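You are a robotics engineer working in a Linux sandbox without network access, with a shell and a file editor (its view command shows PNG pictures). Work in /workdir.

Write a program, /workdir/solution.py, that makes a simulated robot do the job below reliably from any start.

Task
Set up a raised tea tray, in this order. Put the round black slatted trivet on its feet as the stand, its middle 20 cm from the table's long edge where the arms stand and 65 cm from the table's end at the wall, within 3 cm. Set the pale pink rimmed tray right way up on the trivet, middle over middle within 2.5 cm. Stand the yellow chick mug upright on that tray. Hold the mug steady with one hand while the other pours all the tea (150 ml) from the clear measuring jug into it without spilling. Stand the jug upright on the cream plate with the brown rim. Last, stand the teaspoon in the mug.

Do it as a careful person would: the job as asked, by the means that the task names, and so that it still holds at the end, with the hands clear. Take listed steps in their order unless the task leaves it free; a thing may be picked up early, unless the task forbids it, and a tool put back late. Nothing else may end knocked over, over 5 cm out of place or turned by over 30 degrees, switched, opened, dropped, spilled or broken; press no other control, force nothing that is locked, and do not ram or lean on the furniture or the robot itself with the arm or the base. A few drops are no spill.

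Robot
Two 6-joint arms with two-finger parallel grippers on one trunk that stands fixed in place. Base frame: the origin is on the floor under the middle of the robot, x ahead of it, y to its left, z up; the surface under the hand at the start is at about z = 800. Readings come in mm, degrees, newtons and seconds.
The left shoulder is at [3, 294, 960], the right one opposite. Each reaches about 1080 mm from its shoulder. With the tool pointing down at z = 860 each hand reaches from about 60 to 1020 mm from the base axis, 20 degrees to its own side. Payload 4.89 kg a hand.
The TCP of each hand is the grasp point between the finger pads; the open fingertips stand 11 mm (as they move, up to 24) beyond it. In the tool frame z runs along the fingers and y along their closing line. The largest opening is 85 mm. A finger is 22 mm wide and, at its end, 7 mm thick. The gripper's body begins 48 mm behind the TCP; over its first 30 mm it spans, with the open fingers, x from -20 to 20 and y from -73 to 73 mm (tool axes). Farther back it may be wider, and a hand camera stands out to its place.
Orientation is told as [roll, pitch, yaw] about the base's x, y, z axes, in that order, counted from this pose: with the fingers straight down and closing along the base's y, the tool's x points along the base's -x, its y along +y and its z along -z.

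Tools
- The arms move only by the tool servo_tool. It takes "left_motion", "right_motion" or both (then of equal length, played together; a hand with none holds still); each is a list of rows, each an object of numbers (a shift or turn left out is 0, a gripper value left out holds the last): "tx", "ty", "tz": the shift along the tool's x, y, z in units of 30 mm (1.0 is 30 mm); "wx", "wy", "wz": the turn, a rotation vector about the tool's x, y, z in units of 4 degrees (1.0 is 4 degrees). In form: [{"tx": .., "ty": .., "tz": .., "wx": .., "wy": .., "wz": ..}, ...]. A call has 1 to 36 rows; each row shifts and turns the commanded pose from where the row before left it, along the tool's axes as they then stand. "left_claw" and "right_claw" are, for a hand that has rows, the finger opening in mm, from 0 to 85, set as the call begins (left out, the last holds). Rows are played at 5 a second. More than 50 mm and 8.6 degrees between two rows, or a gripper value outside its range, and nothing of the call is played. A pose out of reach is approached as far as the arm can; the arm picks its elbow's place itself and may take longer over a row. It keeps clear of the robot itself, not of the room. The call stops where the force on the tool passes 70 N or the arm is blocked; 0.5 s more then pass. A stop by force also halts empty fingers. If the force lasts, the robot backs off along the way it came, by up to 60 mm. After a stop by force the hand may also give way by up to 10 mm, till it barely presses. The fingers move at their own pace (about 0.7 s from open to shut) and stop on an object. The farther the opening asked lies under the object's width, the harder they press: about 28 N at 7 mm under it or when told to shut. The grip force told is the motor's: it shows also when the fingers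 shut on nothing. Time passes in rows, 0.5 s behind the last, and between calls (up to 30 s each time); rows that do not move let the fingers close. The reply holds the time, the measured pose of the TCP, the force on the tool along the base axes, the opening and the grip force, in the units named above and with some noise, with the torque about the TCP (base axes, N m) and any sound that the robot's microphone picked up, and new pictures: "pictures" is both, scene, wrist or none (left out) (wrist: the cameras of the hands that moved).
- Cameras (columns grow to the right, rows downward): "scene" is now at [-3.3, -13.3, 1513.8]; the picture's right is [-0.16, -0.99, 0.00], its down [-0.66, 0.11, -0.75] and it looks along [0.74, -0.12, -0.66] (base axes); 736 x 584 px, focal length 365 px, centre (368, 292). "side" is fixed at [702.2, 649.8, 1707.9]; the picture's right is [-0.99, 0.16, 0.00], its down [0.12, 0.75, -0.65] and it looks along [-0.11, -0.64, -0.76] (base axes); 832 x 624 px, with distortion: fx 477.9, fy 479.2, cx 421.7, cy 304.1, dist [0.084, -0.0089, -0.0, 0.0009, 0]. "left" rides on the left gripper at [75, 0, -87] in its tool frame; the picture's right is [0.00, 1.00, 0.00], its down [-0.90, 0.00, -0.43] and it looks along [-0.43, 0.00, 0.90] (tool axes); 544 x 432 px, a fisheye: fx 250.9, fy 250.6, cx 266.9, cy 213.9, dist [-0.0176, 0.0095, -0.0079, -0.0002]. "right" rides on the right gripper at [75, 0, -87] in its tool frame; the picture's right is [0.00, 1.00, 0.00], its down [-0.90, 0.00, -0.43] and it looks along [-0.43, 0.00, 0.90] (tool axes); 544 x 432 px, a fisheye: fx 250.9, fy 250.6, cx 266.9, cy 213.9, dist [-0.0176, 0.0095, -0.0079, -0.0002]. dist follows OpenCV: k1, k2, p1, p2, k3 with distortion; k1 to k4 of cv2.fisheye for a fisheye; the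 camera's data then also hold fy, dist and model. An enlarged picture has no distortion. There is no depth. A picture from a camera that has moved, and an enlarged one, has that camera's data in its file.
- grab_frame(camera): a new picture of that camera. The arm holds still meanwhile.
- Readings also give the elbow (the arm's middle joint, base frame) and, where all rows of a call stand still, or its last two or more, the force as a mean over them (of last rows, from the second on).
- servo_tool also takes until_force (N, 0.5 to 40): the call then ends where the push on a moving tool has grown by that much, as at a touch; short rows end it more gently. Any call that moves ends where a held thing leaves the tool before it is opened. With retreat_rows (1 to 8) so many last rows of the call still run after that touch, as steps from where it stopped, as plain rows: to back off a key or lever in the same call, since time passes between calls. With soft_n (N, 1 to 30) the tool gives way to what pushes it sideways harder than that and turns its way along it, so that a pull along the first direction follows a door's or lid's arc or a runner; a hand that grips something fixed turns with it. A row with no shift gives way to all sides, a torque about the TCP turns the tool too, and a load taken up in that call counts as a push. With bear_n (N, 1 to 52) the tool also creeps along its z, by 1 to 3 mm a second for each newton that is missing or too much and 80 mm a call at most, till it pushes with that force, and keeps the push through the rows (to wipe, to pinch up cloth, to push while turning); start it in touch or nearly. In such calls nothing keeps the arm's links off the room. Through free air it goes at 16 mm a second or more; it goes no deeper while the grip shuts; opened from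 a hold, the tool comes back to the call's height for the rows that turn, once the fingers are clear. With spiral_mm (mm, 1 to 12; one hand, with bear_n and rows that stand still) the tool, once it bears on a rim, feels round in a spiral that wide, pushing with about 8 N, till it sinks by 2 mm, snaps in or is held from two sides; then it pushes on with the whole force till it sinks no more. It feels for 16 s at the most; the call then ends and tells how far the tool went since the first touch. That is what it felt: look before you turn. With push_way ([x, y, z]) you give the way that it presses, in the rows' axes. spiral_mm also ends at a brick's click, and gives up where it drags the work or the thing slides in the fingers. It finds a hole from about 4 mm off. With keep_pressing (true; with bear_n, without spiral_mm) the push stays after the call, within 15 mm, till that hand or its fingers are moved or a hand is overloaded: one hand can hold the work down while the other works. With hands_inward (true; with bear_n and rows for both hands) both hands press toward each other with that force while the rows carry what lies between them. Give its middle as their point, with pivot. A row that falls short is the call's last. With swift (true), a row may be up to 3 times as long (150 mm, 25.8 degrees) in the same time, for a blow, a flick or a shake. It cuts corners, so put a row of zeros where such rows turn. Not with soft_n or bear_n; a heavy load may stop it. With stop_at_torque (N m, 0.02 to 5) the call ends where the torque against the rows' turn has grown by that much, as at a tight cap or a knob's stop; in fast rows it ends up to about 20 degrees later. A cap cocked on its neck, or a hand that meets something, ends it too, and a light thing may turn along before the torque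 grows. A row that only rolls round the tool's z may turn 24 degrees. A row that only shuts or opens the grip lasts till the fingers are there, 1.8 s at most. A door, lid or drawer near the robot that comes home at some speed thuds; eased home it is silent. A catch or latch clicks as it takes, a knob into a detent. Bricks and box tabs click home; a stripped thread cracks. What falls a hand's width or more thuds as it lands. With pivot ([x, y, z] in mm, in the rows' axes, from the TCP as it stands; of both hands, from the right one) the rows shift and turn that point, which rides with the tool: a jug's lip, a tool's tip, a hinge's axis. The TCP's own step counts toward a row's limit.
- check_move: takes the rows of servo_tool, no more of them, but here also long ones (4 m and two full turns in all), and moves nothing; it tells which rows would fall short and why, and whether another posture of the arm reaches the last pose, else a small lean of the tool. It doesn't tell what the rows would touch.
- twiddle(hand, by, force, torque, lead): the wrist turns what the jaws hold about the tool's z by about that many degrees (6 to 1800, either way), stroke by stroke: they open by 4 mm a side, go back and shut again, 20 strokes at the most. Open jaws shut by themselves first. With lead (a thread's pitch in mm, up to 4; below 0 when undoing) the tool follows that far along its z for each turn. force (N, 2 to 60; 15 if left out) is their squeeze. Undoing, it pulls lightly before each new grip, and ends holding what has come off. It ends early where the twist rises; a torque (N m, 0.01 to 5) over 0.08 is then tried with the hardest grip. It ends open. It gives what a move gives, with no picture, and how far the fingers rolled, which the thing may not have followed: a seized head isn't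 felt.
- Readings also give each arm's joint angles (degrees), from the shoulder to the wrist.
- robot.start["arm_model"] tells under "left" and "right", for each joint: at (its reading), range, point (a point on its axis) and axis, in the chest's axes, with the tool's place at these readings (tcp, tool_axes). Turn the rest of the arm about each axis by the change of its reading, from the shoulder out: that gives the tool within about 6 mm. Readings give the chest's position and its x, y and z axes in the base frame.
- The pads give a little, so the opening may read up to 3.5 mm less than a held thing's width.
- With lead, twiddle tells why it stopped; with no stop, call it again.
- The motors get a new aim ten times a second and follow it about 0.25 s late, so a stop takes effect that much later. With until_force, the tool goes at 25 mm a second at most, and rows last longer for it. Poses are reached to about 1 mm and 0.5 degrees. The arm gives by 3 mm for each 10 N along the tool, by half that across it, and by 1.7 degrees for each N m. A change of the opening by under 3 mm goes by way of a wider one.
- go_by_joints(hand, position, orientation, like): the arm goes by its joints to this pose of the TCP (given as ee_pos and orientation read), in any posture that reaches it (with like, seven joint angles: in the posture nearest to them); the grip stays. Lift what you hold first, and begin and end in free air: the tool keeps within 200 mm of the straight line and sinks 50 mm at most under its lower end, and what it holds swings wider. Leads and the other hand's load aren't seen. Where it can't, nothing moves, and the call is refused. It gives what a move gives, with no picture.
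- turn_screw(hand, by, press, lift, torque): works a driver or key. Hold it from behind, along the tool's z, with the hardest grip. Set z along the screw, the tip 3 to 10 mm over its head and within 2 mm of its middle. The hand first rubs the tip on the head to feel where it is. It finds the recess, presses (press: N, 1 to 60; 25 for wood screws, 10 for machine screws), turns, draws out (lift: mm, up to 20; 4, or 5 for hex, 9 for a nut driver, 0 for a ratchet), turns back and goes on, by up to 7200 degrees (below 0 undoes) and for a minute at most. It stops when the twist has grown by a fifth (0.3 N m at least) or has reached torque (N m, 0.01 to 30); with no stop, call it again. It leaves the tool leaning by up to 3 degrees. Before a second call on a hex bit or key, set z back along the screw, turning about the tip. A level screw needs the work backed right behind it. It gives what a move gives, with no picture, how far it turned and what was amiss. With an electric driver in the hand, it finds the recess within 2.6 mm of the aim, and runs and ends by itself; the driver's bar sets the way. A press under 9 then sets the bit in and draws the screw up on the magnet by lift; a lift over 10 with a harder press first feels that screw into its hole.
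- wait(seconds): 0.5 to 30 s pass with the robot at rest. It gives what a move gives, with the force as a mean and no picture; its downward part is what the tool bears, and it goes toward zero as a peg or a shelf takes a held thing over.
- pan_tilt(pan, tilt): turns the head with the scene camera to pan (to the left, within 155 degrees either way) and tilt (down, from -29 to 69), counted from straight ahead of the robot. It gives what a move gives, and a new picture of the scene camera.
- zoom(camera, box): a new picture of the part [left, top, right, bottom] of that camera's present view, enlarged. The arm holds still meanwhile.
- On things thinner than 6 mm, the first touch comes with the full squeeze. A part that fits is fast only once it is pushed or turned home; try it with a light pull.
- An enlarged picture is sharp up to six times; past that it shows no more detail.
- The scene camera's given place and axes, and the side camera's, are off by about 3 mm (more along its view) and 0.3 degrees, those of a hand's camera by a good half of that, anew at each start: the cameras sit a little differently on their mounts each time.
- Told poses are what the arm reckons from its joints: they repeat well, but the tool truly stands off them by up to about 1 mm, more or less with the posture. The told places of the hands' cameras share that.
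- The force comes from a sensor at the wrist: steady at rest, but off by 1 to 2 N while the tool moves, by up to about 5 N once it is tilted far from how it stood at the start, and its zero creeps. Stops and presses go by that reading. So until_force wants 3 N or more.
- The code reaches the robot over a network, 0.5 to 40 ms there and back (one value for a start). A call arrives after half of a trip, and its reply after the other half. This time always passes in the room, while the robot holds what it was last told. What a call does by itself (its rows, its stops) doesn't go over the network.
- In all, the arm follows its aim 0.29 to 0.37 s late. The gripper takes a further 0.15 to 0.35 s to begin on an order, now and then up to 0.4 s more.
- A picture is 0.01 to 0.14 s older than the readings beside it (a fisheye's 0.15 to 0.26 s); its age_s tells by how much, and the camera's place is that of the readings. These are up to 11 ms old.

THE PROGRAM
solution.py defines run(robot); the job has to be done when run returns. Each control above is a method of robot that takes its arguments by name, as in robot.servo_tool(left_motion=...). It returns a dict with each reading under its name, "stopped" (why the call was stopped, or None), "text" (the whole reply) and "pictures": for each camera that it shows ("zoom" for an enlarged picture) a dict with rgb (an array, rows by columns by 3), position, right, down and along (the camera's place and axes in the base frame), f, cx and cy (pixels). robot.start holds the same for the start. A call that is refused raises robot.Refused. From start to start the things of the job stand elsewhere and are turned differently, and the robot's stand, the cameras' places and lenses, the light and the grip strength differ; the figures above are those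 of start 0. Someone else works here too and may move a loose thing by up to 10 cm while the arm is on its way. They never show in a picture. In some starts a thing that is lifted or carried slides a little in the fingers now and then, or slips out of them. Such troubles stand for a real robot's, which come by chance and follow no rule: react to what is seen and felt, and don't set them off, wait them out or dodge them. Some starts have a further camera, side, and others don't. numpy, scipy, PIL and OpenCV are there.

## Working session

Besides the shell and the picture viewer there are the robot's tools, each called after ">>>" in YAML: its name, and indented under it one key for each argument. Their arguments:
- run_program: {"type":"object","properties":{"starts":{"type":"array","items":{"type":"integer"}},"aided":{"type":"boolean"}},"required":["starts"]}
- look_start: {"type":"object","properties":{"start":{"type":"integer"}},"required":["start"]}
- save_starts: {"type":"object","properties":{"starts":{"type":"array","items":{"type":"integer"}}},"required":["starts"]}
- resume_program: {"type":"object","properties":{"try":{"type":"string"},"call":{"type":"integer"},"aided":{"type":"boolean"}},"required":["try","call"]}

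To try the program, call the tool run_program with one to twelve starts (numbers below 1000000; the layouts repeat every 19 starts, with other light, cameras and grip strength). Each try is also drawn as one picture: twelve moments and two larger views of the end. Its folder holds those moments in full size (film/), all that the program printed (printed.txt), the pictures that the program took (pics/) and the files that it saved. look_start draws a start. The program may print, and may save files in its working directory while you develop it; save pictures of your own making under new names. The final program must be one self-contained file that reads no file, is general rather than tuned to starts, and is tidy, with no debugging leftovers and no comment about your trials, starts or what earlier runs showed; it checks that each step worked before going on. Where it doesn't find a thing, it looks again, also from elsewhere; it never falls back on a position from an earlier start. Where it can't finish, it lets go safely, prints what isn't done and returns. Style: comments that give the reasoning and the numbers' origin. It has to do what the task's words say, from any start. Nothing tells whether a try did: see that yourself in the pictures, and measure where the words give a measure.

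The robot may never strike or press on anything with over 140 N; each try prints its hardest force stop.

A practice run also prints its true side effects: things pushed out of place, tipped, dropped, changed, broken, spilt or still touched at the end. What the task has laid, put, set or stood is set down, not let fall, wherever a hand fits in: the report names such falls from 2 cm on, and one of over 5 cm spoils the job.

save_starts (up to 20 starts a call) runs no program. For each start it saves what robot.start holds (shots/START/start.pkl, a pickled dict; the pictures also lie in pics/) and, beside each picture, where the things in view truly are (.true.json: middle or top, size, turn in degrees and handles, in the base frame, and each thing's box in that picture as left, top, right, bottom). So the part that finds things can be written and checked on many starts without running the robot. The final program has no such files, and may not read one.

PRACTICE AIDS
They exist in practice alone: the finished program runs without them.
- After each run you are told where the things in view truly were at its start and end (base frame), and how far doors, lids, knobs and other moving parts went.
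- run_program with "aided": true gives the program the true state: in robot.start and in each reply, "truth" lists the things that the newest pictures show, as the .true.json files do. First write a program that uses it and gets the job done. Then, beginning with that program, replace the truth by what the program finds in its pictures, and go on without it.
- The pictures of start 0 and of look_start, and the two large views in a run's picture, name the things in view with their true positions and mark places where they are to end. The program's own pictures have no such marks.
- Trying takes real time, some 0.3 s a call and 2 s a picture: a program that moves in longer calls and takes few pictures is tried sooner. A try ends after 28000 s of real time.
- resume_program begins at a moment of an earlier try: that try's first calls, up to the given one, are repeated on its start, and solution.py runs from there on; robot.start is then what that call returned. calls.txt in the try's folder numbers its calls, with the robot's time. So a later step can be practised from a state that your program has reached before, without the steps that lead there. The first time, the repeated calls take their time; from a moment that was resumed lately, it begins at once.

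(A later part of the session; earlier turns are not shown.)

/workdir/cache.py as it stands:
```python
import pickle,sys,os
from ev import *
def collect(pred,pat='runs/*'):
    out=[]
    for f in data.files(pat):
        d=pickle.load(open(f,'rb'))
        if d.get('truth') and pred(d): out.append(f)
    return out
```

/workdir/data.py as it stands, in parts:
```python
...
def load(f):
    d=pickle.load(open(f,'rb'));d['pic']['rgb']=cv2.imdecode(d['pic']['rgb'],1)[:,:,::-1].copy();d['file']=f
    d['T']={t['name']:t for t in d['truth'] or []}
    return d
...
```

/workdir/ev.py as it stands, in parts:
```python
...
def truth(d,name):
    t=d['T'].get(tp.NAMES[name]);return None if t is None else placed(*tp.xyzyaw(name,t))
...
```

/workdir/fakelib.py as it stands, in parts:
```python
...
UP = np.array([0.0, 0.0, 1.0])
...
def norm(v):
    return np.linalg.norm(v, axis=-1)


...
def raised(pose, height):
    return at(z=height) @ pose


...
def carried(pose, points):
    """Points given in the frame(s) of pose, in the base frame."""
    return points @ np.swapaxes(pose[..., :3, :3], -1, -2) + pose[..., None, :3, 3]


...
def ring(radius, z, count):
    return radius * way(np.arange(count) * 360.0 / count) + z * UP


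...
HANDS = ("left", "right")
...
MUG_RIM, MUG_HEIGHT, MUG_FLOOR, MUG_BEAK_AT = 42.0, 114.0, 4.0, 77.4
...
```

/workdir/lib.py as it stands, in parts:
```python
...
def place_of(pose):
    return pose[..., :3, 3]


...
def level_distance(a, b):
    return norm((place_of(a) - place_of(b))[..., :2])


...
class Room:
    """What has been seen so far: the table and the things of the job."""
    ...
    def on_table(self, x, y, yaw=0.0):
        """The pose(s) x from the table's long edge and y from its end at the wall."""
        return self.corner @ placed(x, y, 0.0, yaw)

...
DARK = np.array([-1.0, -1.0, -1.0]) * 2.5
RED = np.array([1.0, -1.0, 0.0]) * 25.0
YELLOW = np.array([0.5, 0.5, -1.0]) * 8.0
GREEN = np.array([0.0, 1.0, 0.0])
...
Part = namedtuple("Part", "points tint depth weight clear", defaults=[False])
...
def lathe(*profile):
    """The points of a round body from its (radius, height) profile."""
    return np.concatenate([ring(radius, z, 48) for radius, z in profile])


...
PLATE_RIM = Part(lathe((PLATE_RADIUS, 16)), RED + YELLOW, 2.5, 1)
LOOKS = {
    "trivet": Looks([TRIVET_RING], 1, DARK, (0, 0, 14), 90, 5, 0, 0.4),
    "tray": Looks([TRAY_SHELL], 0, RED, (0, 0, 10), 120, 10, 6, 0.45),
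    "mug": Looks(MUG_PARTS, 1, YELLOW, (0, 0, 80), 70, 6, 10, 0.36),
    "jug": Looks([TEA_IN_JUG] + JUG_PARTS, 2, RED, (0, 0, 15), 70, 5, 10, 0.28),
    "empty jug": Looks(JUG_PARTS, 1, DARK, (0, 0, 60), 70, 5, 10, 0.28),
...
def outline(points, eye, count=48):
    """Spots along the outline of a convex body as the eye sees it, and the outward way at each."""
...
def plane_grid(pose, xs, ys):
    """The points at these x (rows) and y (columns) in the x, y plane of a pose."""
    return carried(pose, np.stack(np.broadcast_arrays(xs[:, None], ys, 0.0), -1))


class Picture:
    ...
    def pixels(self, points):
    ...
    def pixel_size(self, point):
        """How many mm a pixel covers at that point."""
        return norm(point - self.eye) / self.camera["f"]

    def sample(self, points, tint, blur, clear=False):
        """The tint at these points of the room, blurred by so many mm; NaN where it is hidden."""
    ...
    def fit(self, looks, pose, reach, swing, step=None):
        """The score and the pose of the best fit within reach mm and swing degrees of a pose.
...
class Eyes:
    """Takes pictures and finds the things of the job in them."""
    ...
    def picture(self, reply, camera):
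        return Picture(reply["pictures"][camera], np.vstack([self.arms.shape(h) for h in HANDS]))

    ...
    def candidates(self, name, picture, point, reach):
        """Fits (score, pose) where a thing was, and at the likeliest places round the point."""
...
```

View /workdir/view/a.png

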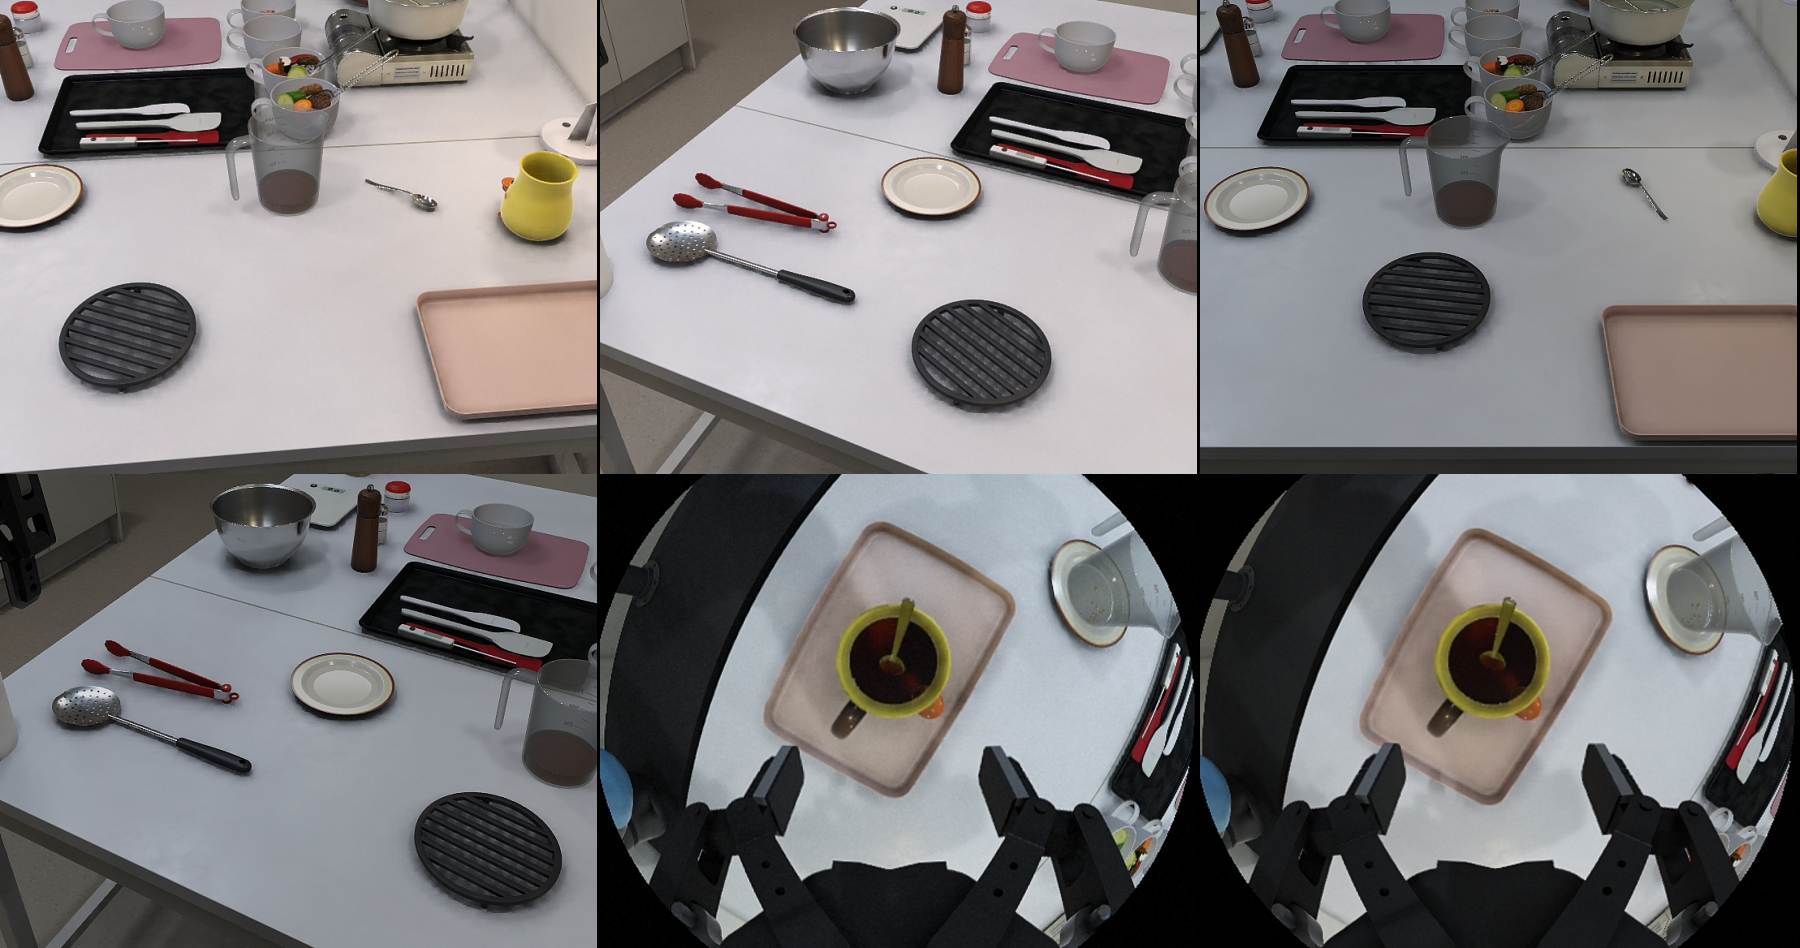

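```bash
cd /workdir && cat > t34.py <<'EOF'
from cache import *
import lib
V={'old':[PLATE_RIM],
 'x2':[Part(PLATE_RIM.points,2*(RED+YELLOW),2.5,1)],
 'deep4':[Part(PLATE_RIM.points,RED+YELLOW,4,1)],
 'deep6':[Part(PLATE_RIM.points,RED+YELLOW,6,1)],
 'rim+cream':[PLATE_RIM,Part(PLATE_RIM.points,3*YELLOW,20,1)],
 'rim+dark':[Part(PLATE_RIM.points,RED+YELLOW+0.3*DARK,2.5,1)],
}
F=collect(lambda d:'state' in d and d['cam']=='zoom' and d['where'].startswith('trivet>search'))
print(len(F))
out=[]
for f in F[int(sys.argv[1])::2]:
    d=data.load(f);T=truth(d,'plate');n=int(f.split('/p')[-1][:3]);P=picture(d)
    room=Room();room.corner=d['state']['corner'];E=Eyes(None,None,room)
    k=sorted(g for g in F if g.rsplit('/',1)[0]==f.rsplit('/',1)[0]).index(f)
    if k>2: continue
    pt=place_of(room.on_table(330.,[200.,620.,1040.][k]));row={}
    for name,parts in V.items():
        lib.LOOKS['plate']=LOOKS['plate']._replace(parts=parts)
        c=[P.fit(LOOKS['plate'],p,12,0) for s,p in E.candidates('plate',P,pt,450.)]
        good=[(s,level_distance(p,T)) for s,p in c if T is not None and level_distance(p,T)<25];bad=[s for s,p in c if T is None or level_distance(p,T)>=25]
        row[name]=(*max(good,default=(0,0)),max(bad,default=0))
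    out.append((f,k,row))
pickle.dump(out,open(f'pl{sys.argv[1]}.pkl','wb'))
EOF
(timeout 560 python t34.py 0 & timeout 560 python t34.py 1; wait); python - <<'EOF'
import pickle,numpy as np,collections
o=pickle.load(open('/workdir/pl0.pkl','rb'))+pickle.load(open('/workdir/pl1.pkl','rb'))
for v in o[0][2]:
    R=collections.defaultdict(list)
    for f,k,row in o: R[f.split('/')[1]].append(row[v])
    good=np.array([max(x[0] for x in r) for r in R.values()]);bad=np.array([max(x[2] for x in r) for r in R.values()])
    print(f'{v:10s}',len(R),'true',np.sort(good)[:6].round(2),'med',np.median(good).round(2),'false',np.sort(bad)[-4:].round(2))
EOF
```

```text
150
150
old        1 true [0.91] med 0.91 false [0.38]
x2         1 true [0.95] med 0.95 false [0.45]
deep4      1 true [0.91] med 0.91 false [0.38]
deep6      1 true [0.91] med 0.91 false [0.38]
rim+cream  1 true [0.91] med 0.91 false [0.4]
rim+dark   1 true [0.92] med 0.92 false [0.42]
```

```bash
cd /workdir && cat > t35.py <<'EOF'
from cache import *
F=collect(lambda d:'state' in d and d['where'].startswith('mug>measure>look_down') and d['cam'] in HANDS)
rows=[]
for f in F:
    d=data.load(f);T=truth(d,'mug')
    if T is None or d['T'][tp.NAMES['mug']]['tilt']>5: continue
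    picture_=picture(d);mug=T;offsets=np.arange(-30.,31.)
    rim = carried(mug, ring(MUG_RIM - 3.0, MUG_HEIGHT, 60))
    mouth = plane_grid(raised(mug, MUG_HEIGHT), offsets, offsets).reshape(-1, 3)
    surface = mouth + (mouth - picture_.eye) * 85.0 / (picture_.eye[2] - mouth[0, 2])
    off_axis = norm((np.stack([mouth, surface]) - place_of(mug))[..., :2])
    mouth = mouth[(off_axis[0] < 30.0) & (off_axis[1] < 38.0)]
    if len(mouth)<300: continue
    red, green = (picture_.sample(mouth[None], tint, 0.7)- np.nanmedian(picture_.sample(rim[None], tint, 0.7)) for tint in (RED, GREEN))
    rows.append((d['state']['emptied'],np.nanmedian(red),np.nanmedian(green)))
R=np.array(rows,float)
for e in (0,1):
    r=R[R[:,0]==e];print(e,len(r),'red',np.percentile(r[:,1],[0,2,50,98,100]).round(1),'green',np.percentile(r[:,2],[0,2,50,98,100]).round(2),'red-5green',np.percentile(r[:,1]-5*r[:,2],[0,2,50,98,100]).round(1))
EOF
python t35.py
```

```text
0 117 red [0.4 0.5 1.1 2.1 2.5] green [-1.12 -1.07 -0.52 -0.28 -0.27] red-5green [1.9 2.4 3.7 6.7 7.2]
1 100 red [ 5.8  7.5 12.5 17.  20.4] green [-1.88 -1.85 -1.63 -1.48 -1.44] red-5green [14.7 15.7 20.7 25.9 29.7]
```

```bash
cd /workdir && cat > t36.py <<'EOF'
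import pickle,numpy as np,collections
o=pickle.load(open('/workdir/pl0.pkl','rb'))+pickle.load(open('/workdir/pl1.pkl','rb'))
for v in o[0][2]:
    R=collections.defaultdict(list)
    for f,k,row in o: R[f.split('/')[-2]].append(row[v])
    good=np.array([max(x[0] for x in r) for r in R.values()]);bad=np.array([max(x[2] for x in r) for r in R.values()])
    print(f'{v:10s}',len(R),'true',np.sort(good)[:6].round(2),'med',np.median(good).round(2),'false',np.sort(bad)[-4:].round(2))
EOF
python t36.py
```

```text
old        50 true [0.28 0.36 0.58 0.63 0.64 0.66] med 0.84 false [0.37 0.38 0.38 0.38]
x2         50 true [0.31 0.4  0.62 0.73 0.74 0.78] med 0.91 false [0.44 0.44 0.44 0.45]
deep4      50 true [0.28 0.36 0.58 0.63 0.64 0.66] med 0.84 false [0.37 0.38 0.38 0.38]
deep6      50 true [0.28 0.36 0.58 0.63 0.64 0.66] med 0.84 false [0.37 0.38 0.38 0.38]
rim+cream  50 true [0.32 0.43 0.63 0.64 0.66 0.68] med 0.83 false [0.39 0.39 0.39 0.4 ]
rim+dark   50 true [0.24 0.24 0.36 0.39 0.39 0.42] med 0.83 false [0.4  0.41 0.41 0.42]
```

```bash
cd /workdir && cat > t37.py <<'EOF'
from cache import *
ims=[]
for f in ['runs/022_start128/p010_zoom.pkl','runs/024_start142/p010_zoom.pkl','runs/024_start143/p010_zoom.pkl']:
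    d=data.load(f);P=picture(d);T=truth(d,'plate');s,T=P.fit(LOOKS['plate'],T,12,0)
    u,v=P.pixels(place_of(T)+16*UP);u,v=int(u),int(v);box=(slice(v-55,v+55),slice(u-80,u+80))
    rgb=P.camera['rgb'][:,:,::-1][box];t=P.logs@np.float32(RED+YELLOW);t=(t-np.median(t))[box]
    a=cv2.resize(rgb,None,fx=4,fy=4,interpolation=cv2.INTER_NEAREST);b=cv2.resize(cv2.cvtColor(np.uint8(np.clip(100+12*t,0,255)),cv2.COLOR_GRAY2BGR),None,fx=4,fy=4,interpolation=cv2.INTER_NEAREST)
    U,V=P.pixels(outline(carried(T,PLATE_RIM.points),P.eye)[0])
    for x,y in zip(U,V): cv2.circle(b,(int((x-u+80.5)*4),int((y-v+55.5)*4)),2,(0,255,0),-1)
    print(f,s,P.pixel_size(place_of(T)));ims.append(np.vstack([a,b]))
cv2.imwrite('view/a.png',np.hstack(ims))
EOF
python t37.py
```

```text
runs/022_start128/p010_zoom.pkl 0.2885808 1.4114552385394121
runs/024_start142/p010_zoom.pkl 0.36207482 1.3536975305751333
runs/024_start143/p010_zoom.pkl 0.85589164 1.348577121390604
```

View /workdir/view/a.png

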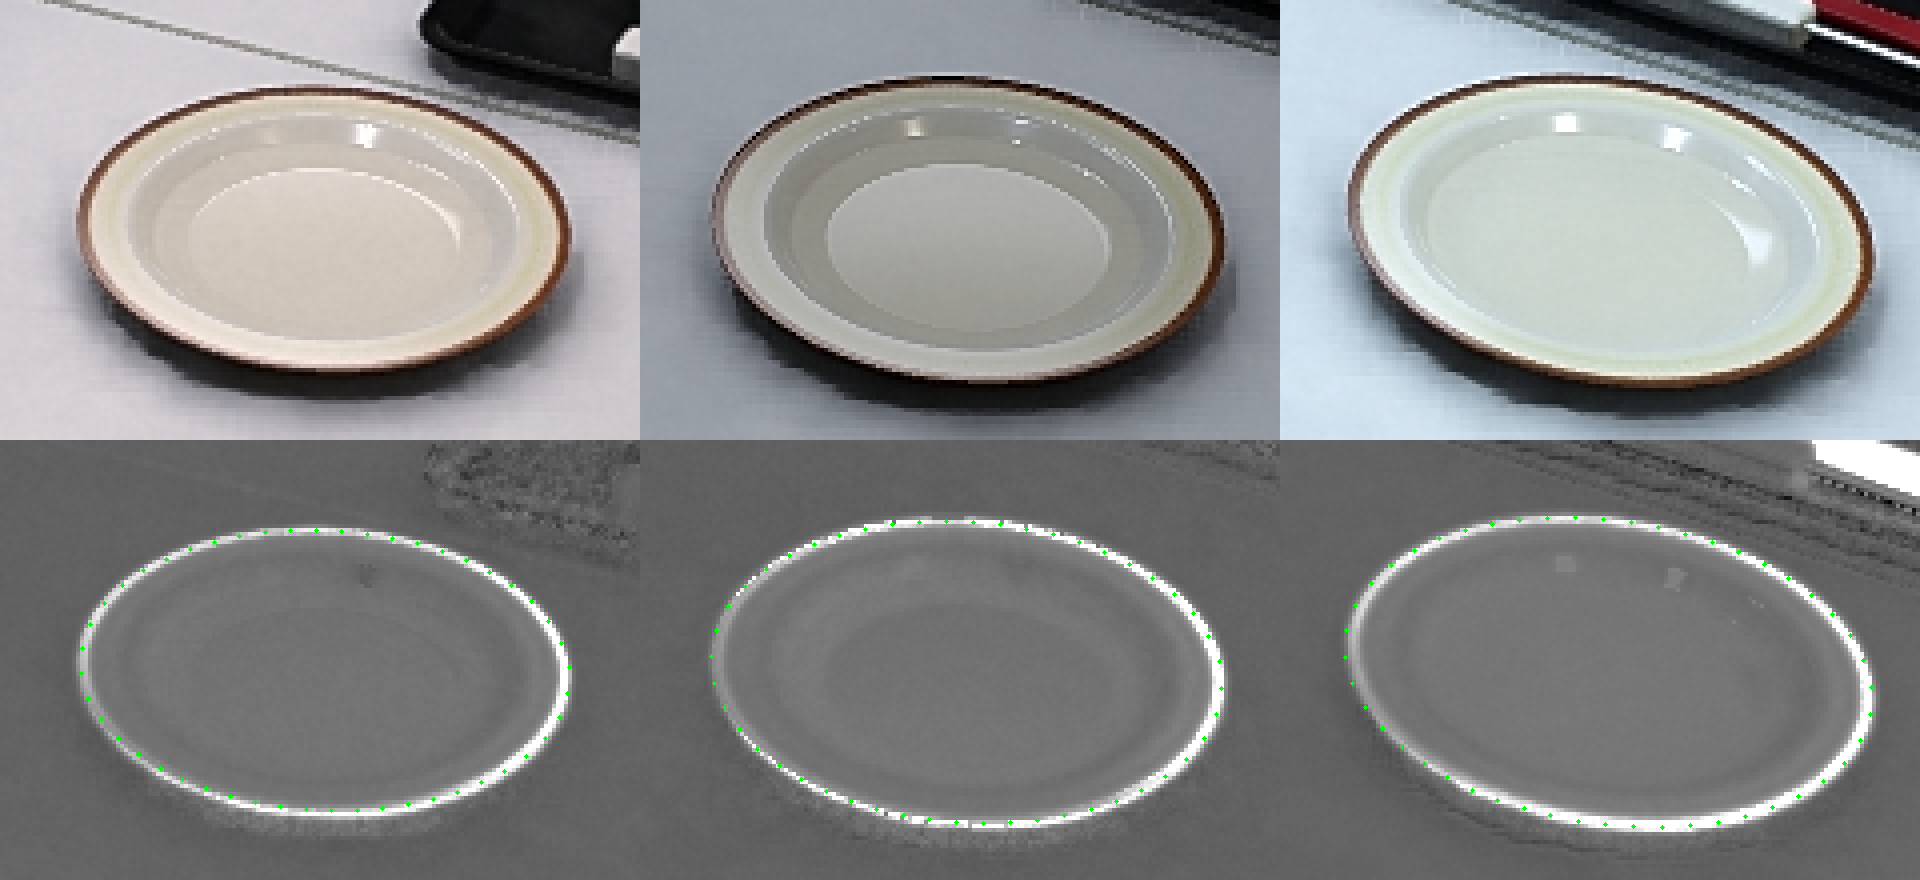

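```bash
cd /workdir && cat > t38.py <<'EOF'
from cache import *
import collections
F=collect(lambda d:'state' in d and (d['cam']=='zoom' and d['where'].startswith('trivet>search') or d['note'][0]=='plate' and d['cam']!='scene' or d['where'].startswith('jug>measure>look_down')),'runs/02[024]*')
R=collections.defaultdict(list)
for f in F:
    d=data.load(f);T=truth(d,'plate')
    if T is None: continue
    P=picture(d);u,v=P.pixels(place_of(T));h,w=P.hidden.shape
    if not(60<u<w-60 and 50<v<h-50): continue
    kind=d['where'].split('>')[0]+('-under' if 'confirm_under' in d['where'] else '')+('-head' if d['cam']=='zoom' else '')
    for r,dep in ((85,2.5),(86,2.5),(87,2.5),(87,3.5),(88,3.5)):
        L=LOOKS['plate']._replace(parts=[Part(lathe((r,16)),RED+YELLOW,dep,1)])
        s,p=P.fit(L,T,12,0);R[kind,r,dep].append((s,level_distance(p,T)))
for k in sorted(R):
    a=np.array(R[k]);print(k,len(a),'score',np.percentile(a[:,0],[0,10,50]).round(2),'err',np.percentile(a[:,1],[50,100]).round(1))
EOF
python t38.py
```

```text
('jug', 85, 2.5) 37 score [0.52 0.56 0.6 ] err [2.5 4.5]
('jug', 86, 2.5) 37 score [0.51 0.53 0.56] err [2.5 4.5]
('jug', 87, 2.5) 37 score [0.43 0.45 0.5 ] err [2.2 4.6]
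('jug', 87, 3.5) 37 score [0.43 0.45 0.5 ] err [2.2 4.6]
('jug', 88, 3.5) 37 score [0.32 0.35 0.4 ] err [2.7 8.3]
('jug-under', 85, 2.5) 36 score [0.2  0.21 0.22] err [3.  5.8]
('jug-under', 86, 2.5) 36 score [0.2  0.21 0.22] err [3.6 8.8]
('jug-under', 87, 2.5) 36 score [0.19 0.2  0.22] err [ 4.6 16. ]
('jug-under', 87, 3.5) 36 score [0.2  0.2  0.22] err [4.6 9. ]
('jug-under', 88, 3.5) 36 score [0.19 0.2  0.21] err [ 5.8 18.8]
('jug-under-head', 85, 2.5) 36 score [0.29 0.48 0.73] err [ 5.6 14. ]
('jug-under-head', 86, 2.5) 36 score [0.29 0.51 0.76] err [ 6.1 14. ]
('jug-under-head', 87, 2.5) 36 score [0.29 0.52 0.67] err [ 6.2 14. ]
('jug-under-head', 87, 3.5) 36 score [0.29 0.52 0.67] err [ 6.2 14. ]
('jug-under-head', 88, 3.5) 36 score [0.29 0.49 0.57] err [ 6.2 12. ]
('pour', 85, 2.5) 38 score [0.6  0.82 0.86] err [2.1 3.8]
('pour', 86, 2.5) 38 score [0.6  0.76 0.82] err [2.1 4. ]
('pour', 87, 2.5) 38 score [0.53 0.59 0.69] err [2.  3.6]
('pour', 87, 3.5) 38 score [0.53 0.59 0.69] err [2.  3.6]
('pour', 88, 3.5) 38 score [0.37 0.39 0.47] err [2.5 7.6]
('pour-head', 85, 2.5) 3 score [0.27 0.29 0.35] err [8.5 8.9]
('pour-head', 86, 2.5) 3 score [0.7  0.72 0.79] err [7.  8.5]
('pour-head', 87, 2.5) 3 score [0.85 0.86 0.86] err [7.  8.9]
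('pour-head', 87, 3.5) 3 score [0.85 0.86 0.86] err [7.  8.9]
('pour-head', 88, 3.5) 3 score [0.85 0.86 0.87] err [7.5 8.3]
('trivet-head', 85, 2.5) 68 score [0.29 0.62 0.83] err [ 5.8 15.9]
('trivet-head', 86, 2.5) 68 score [0.7  0.81 0.87] err [ 5.5 16.3]
('trivet-head', 87, 2.5) 68 score [0.72 0.81 0.87] err [ 5.6 16.3]
('trivet-head', 87, 3.5) 68 score [0.72 0.81 0.87] err [ 5.6 16.3]
('trivet-head', 88, 3.5) 68 score [0.66 0.73 0.83] err [ 5.8 16.3]
```

```bash
cd /workdir; ls; wc -l src/*.py; cat build.py; cat edit.py
```

```text
__pycache__
build.py
cache.py
close0.pkl
close1.pkl
data.py
dev.py
edit.py
ev.py
f1.txt
f2.txt
fake.py
fakelib.py
fk.sh
good_v1.py
h0a.txt
h0b.txt
h1a.txt
h1b.txt
held.py
jugs.txt
kin.py
lib.py
lint.py
margins.py
mont.py
movers.py
o1.txt
o2.txt
pics
pl0.pkl
pl1.pkl
runs
shots
showrun.py
solution.py
src
src_c6
src_old
start0
t10.py
t11.py
t12.py
t13.py
t14.py
t15.py
t16.py
t17.py
t18.py
t19.py
t20.py
t21.py
t22.py
t23.py
t24.py
t25.py
t26.py
t27.py
t28.py
t29.py
t30.py
t31.py
t32.py
t33.py
t34.py
t35.py
t36.py
t37.py
t38.py
t6.py
t7.py
t8.py
t9.py
t_overlay.py
thash.py
tools_truth.py
truthpose.py
view
  268 src/a_geometry.py
  140 src/b_room.py
  221 src/c_arms.py
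  324 src/d_vision.py
  299 src/e_plans.py
  431 src/f_job.py
   46 src/x_stub_eyes.py
   88 src/z_dev.py
   24 src/z_fault.py
 1841 total
import sys
def build(parts,out,strip=False):
    s=''.join(open('/workdir/src/'+p).read() for p in parts)
    if strip: s=''.join(l for l in s.splitlines(True) if not l.rstrip().endswith('# DEV'))
    open(out,'w').write(s)
if __name__=='__main__':
    base=['a_geometry.py','b_room.py','c_arms.py'];rest=['e_plans.py','f_job.py']
    build(base+['d_vision.py']+rest,'/workdir/lib.py');build(base+rest,'/workdir/fakelib.py')
    mode=sys.argv[1] if sys.argv[1:] else ''
    if mode=='dev': build(base+['d_vision.py']+rest+['z_dev.py'],'/workdir/solution.py')
    if mode=='final': build(base+['d_vision.py']+rest,'/workdir/solution.py',True)
def sub(f,a,b,n=1):
    s=open('/workdir/src/'+f).read(); assert s.count(a)>=1,(f,a); assert n==0 or s.count(a)==n,(f,a,s.count(a)); open('/workdir/src/'+f,'w').write(s.replace(a,b))
```

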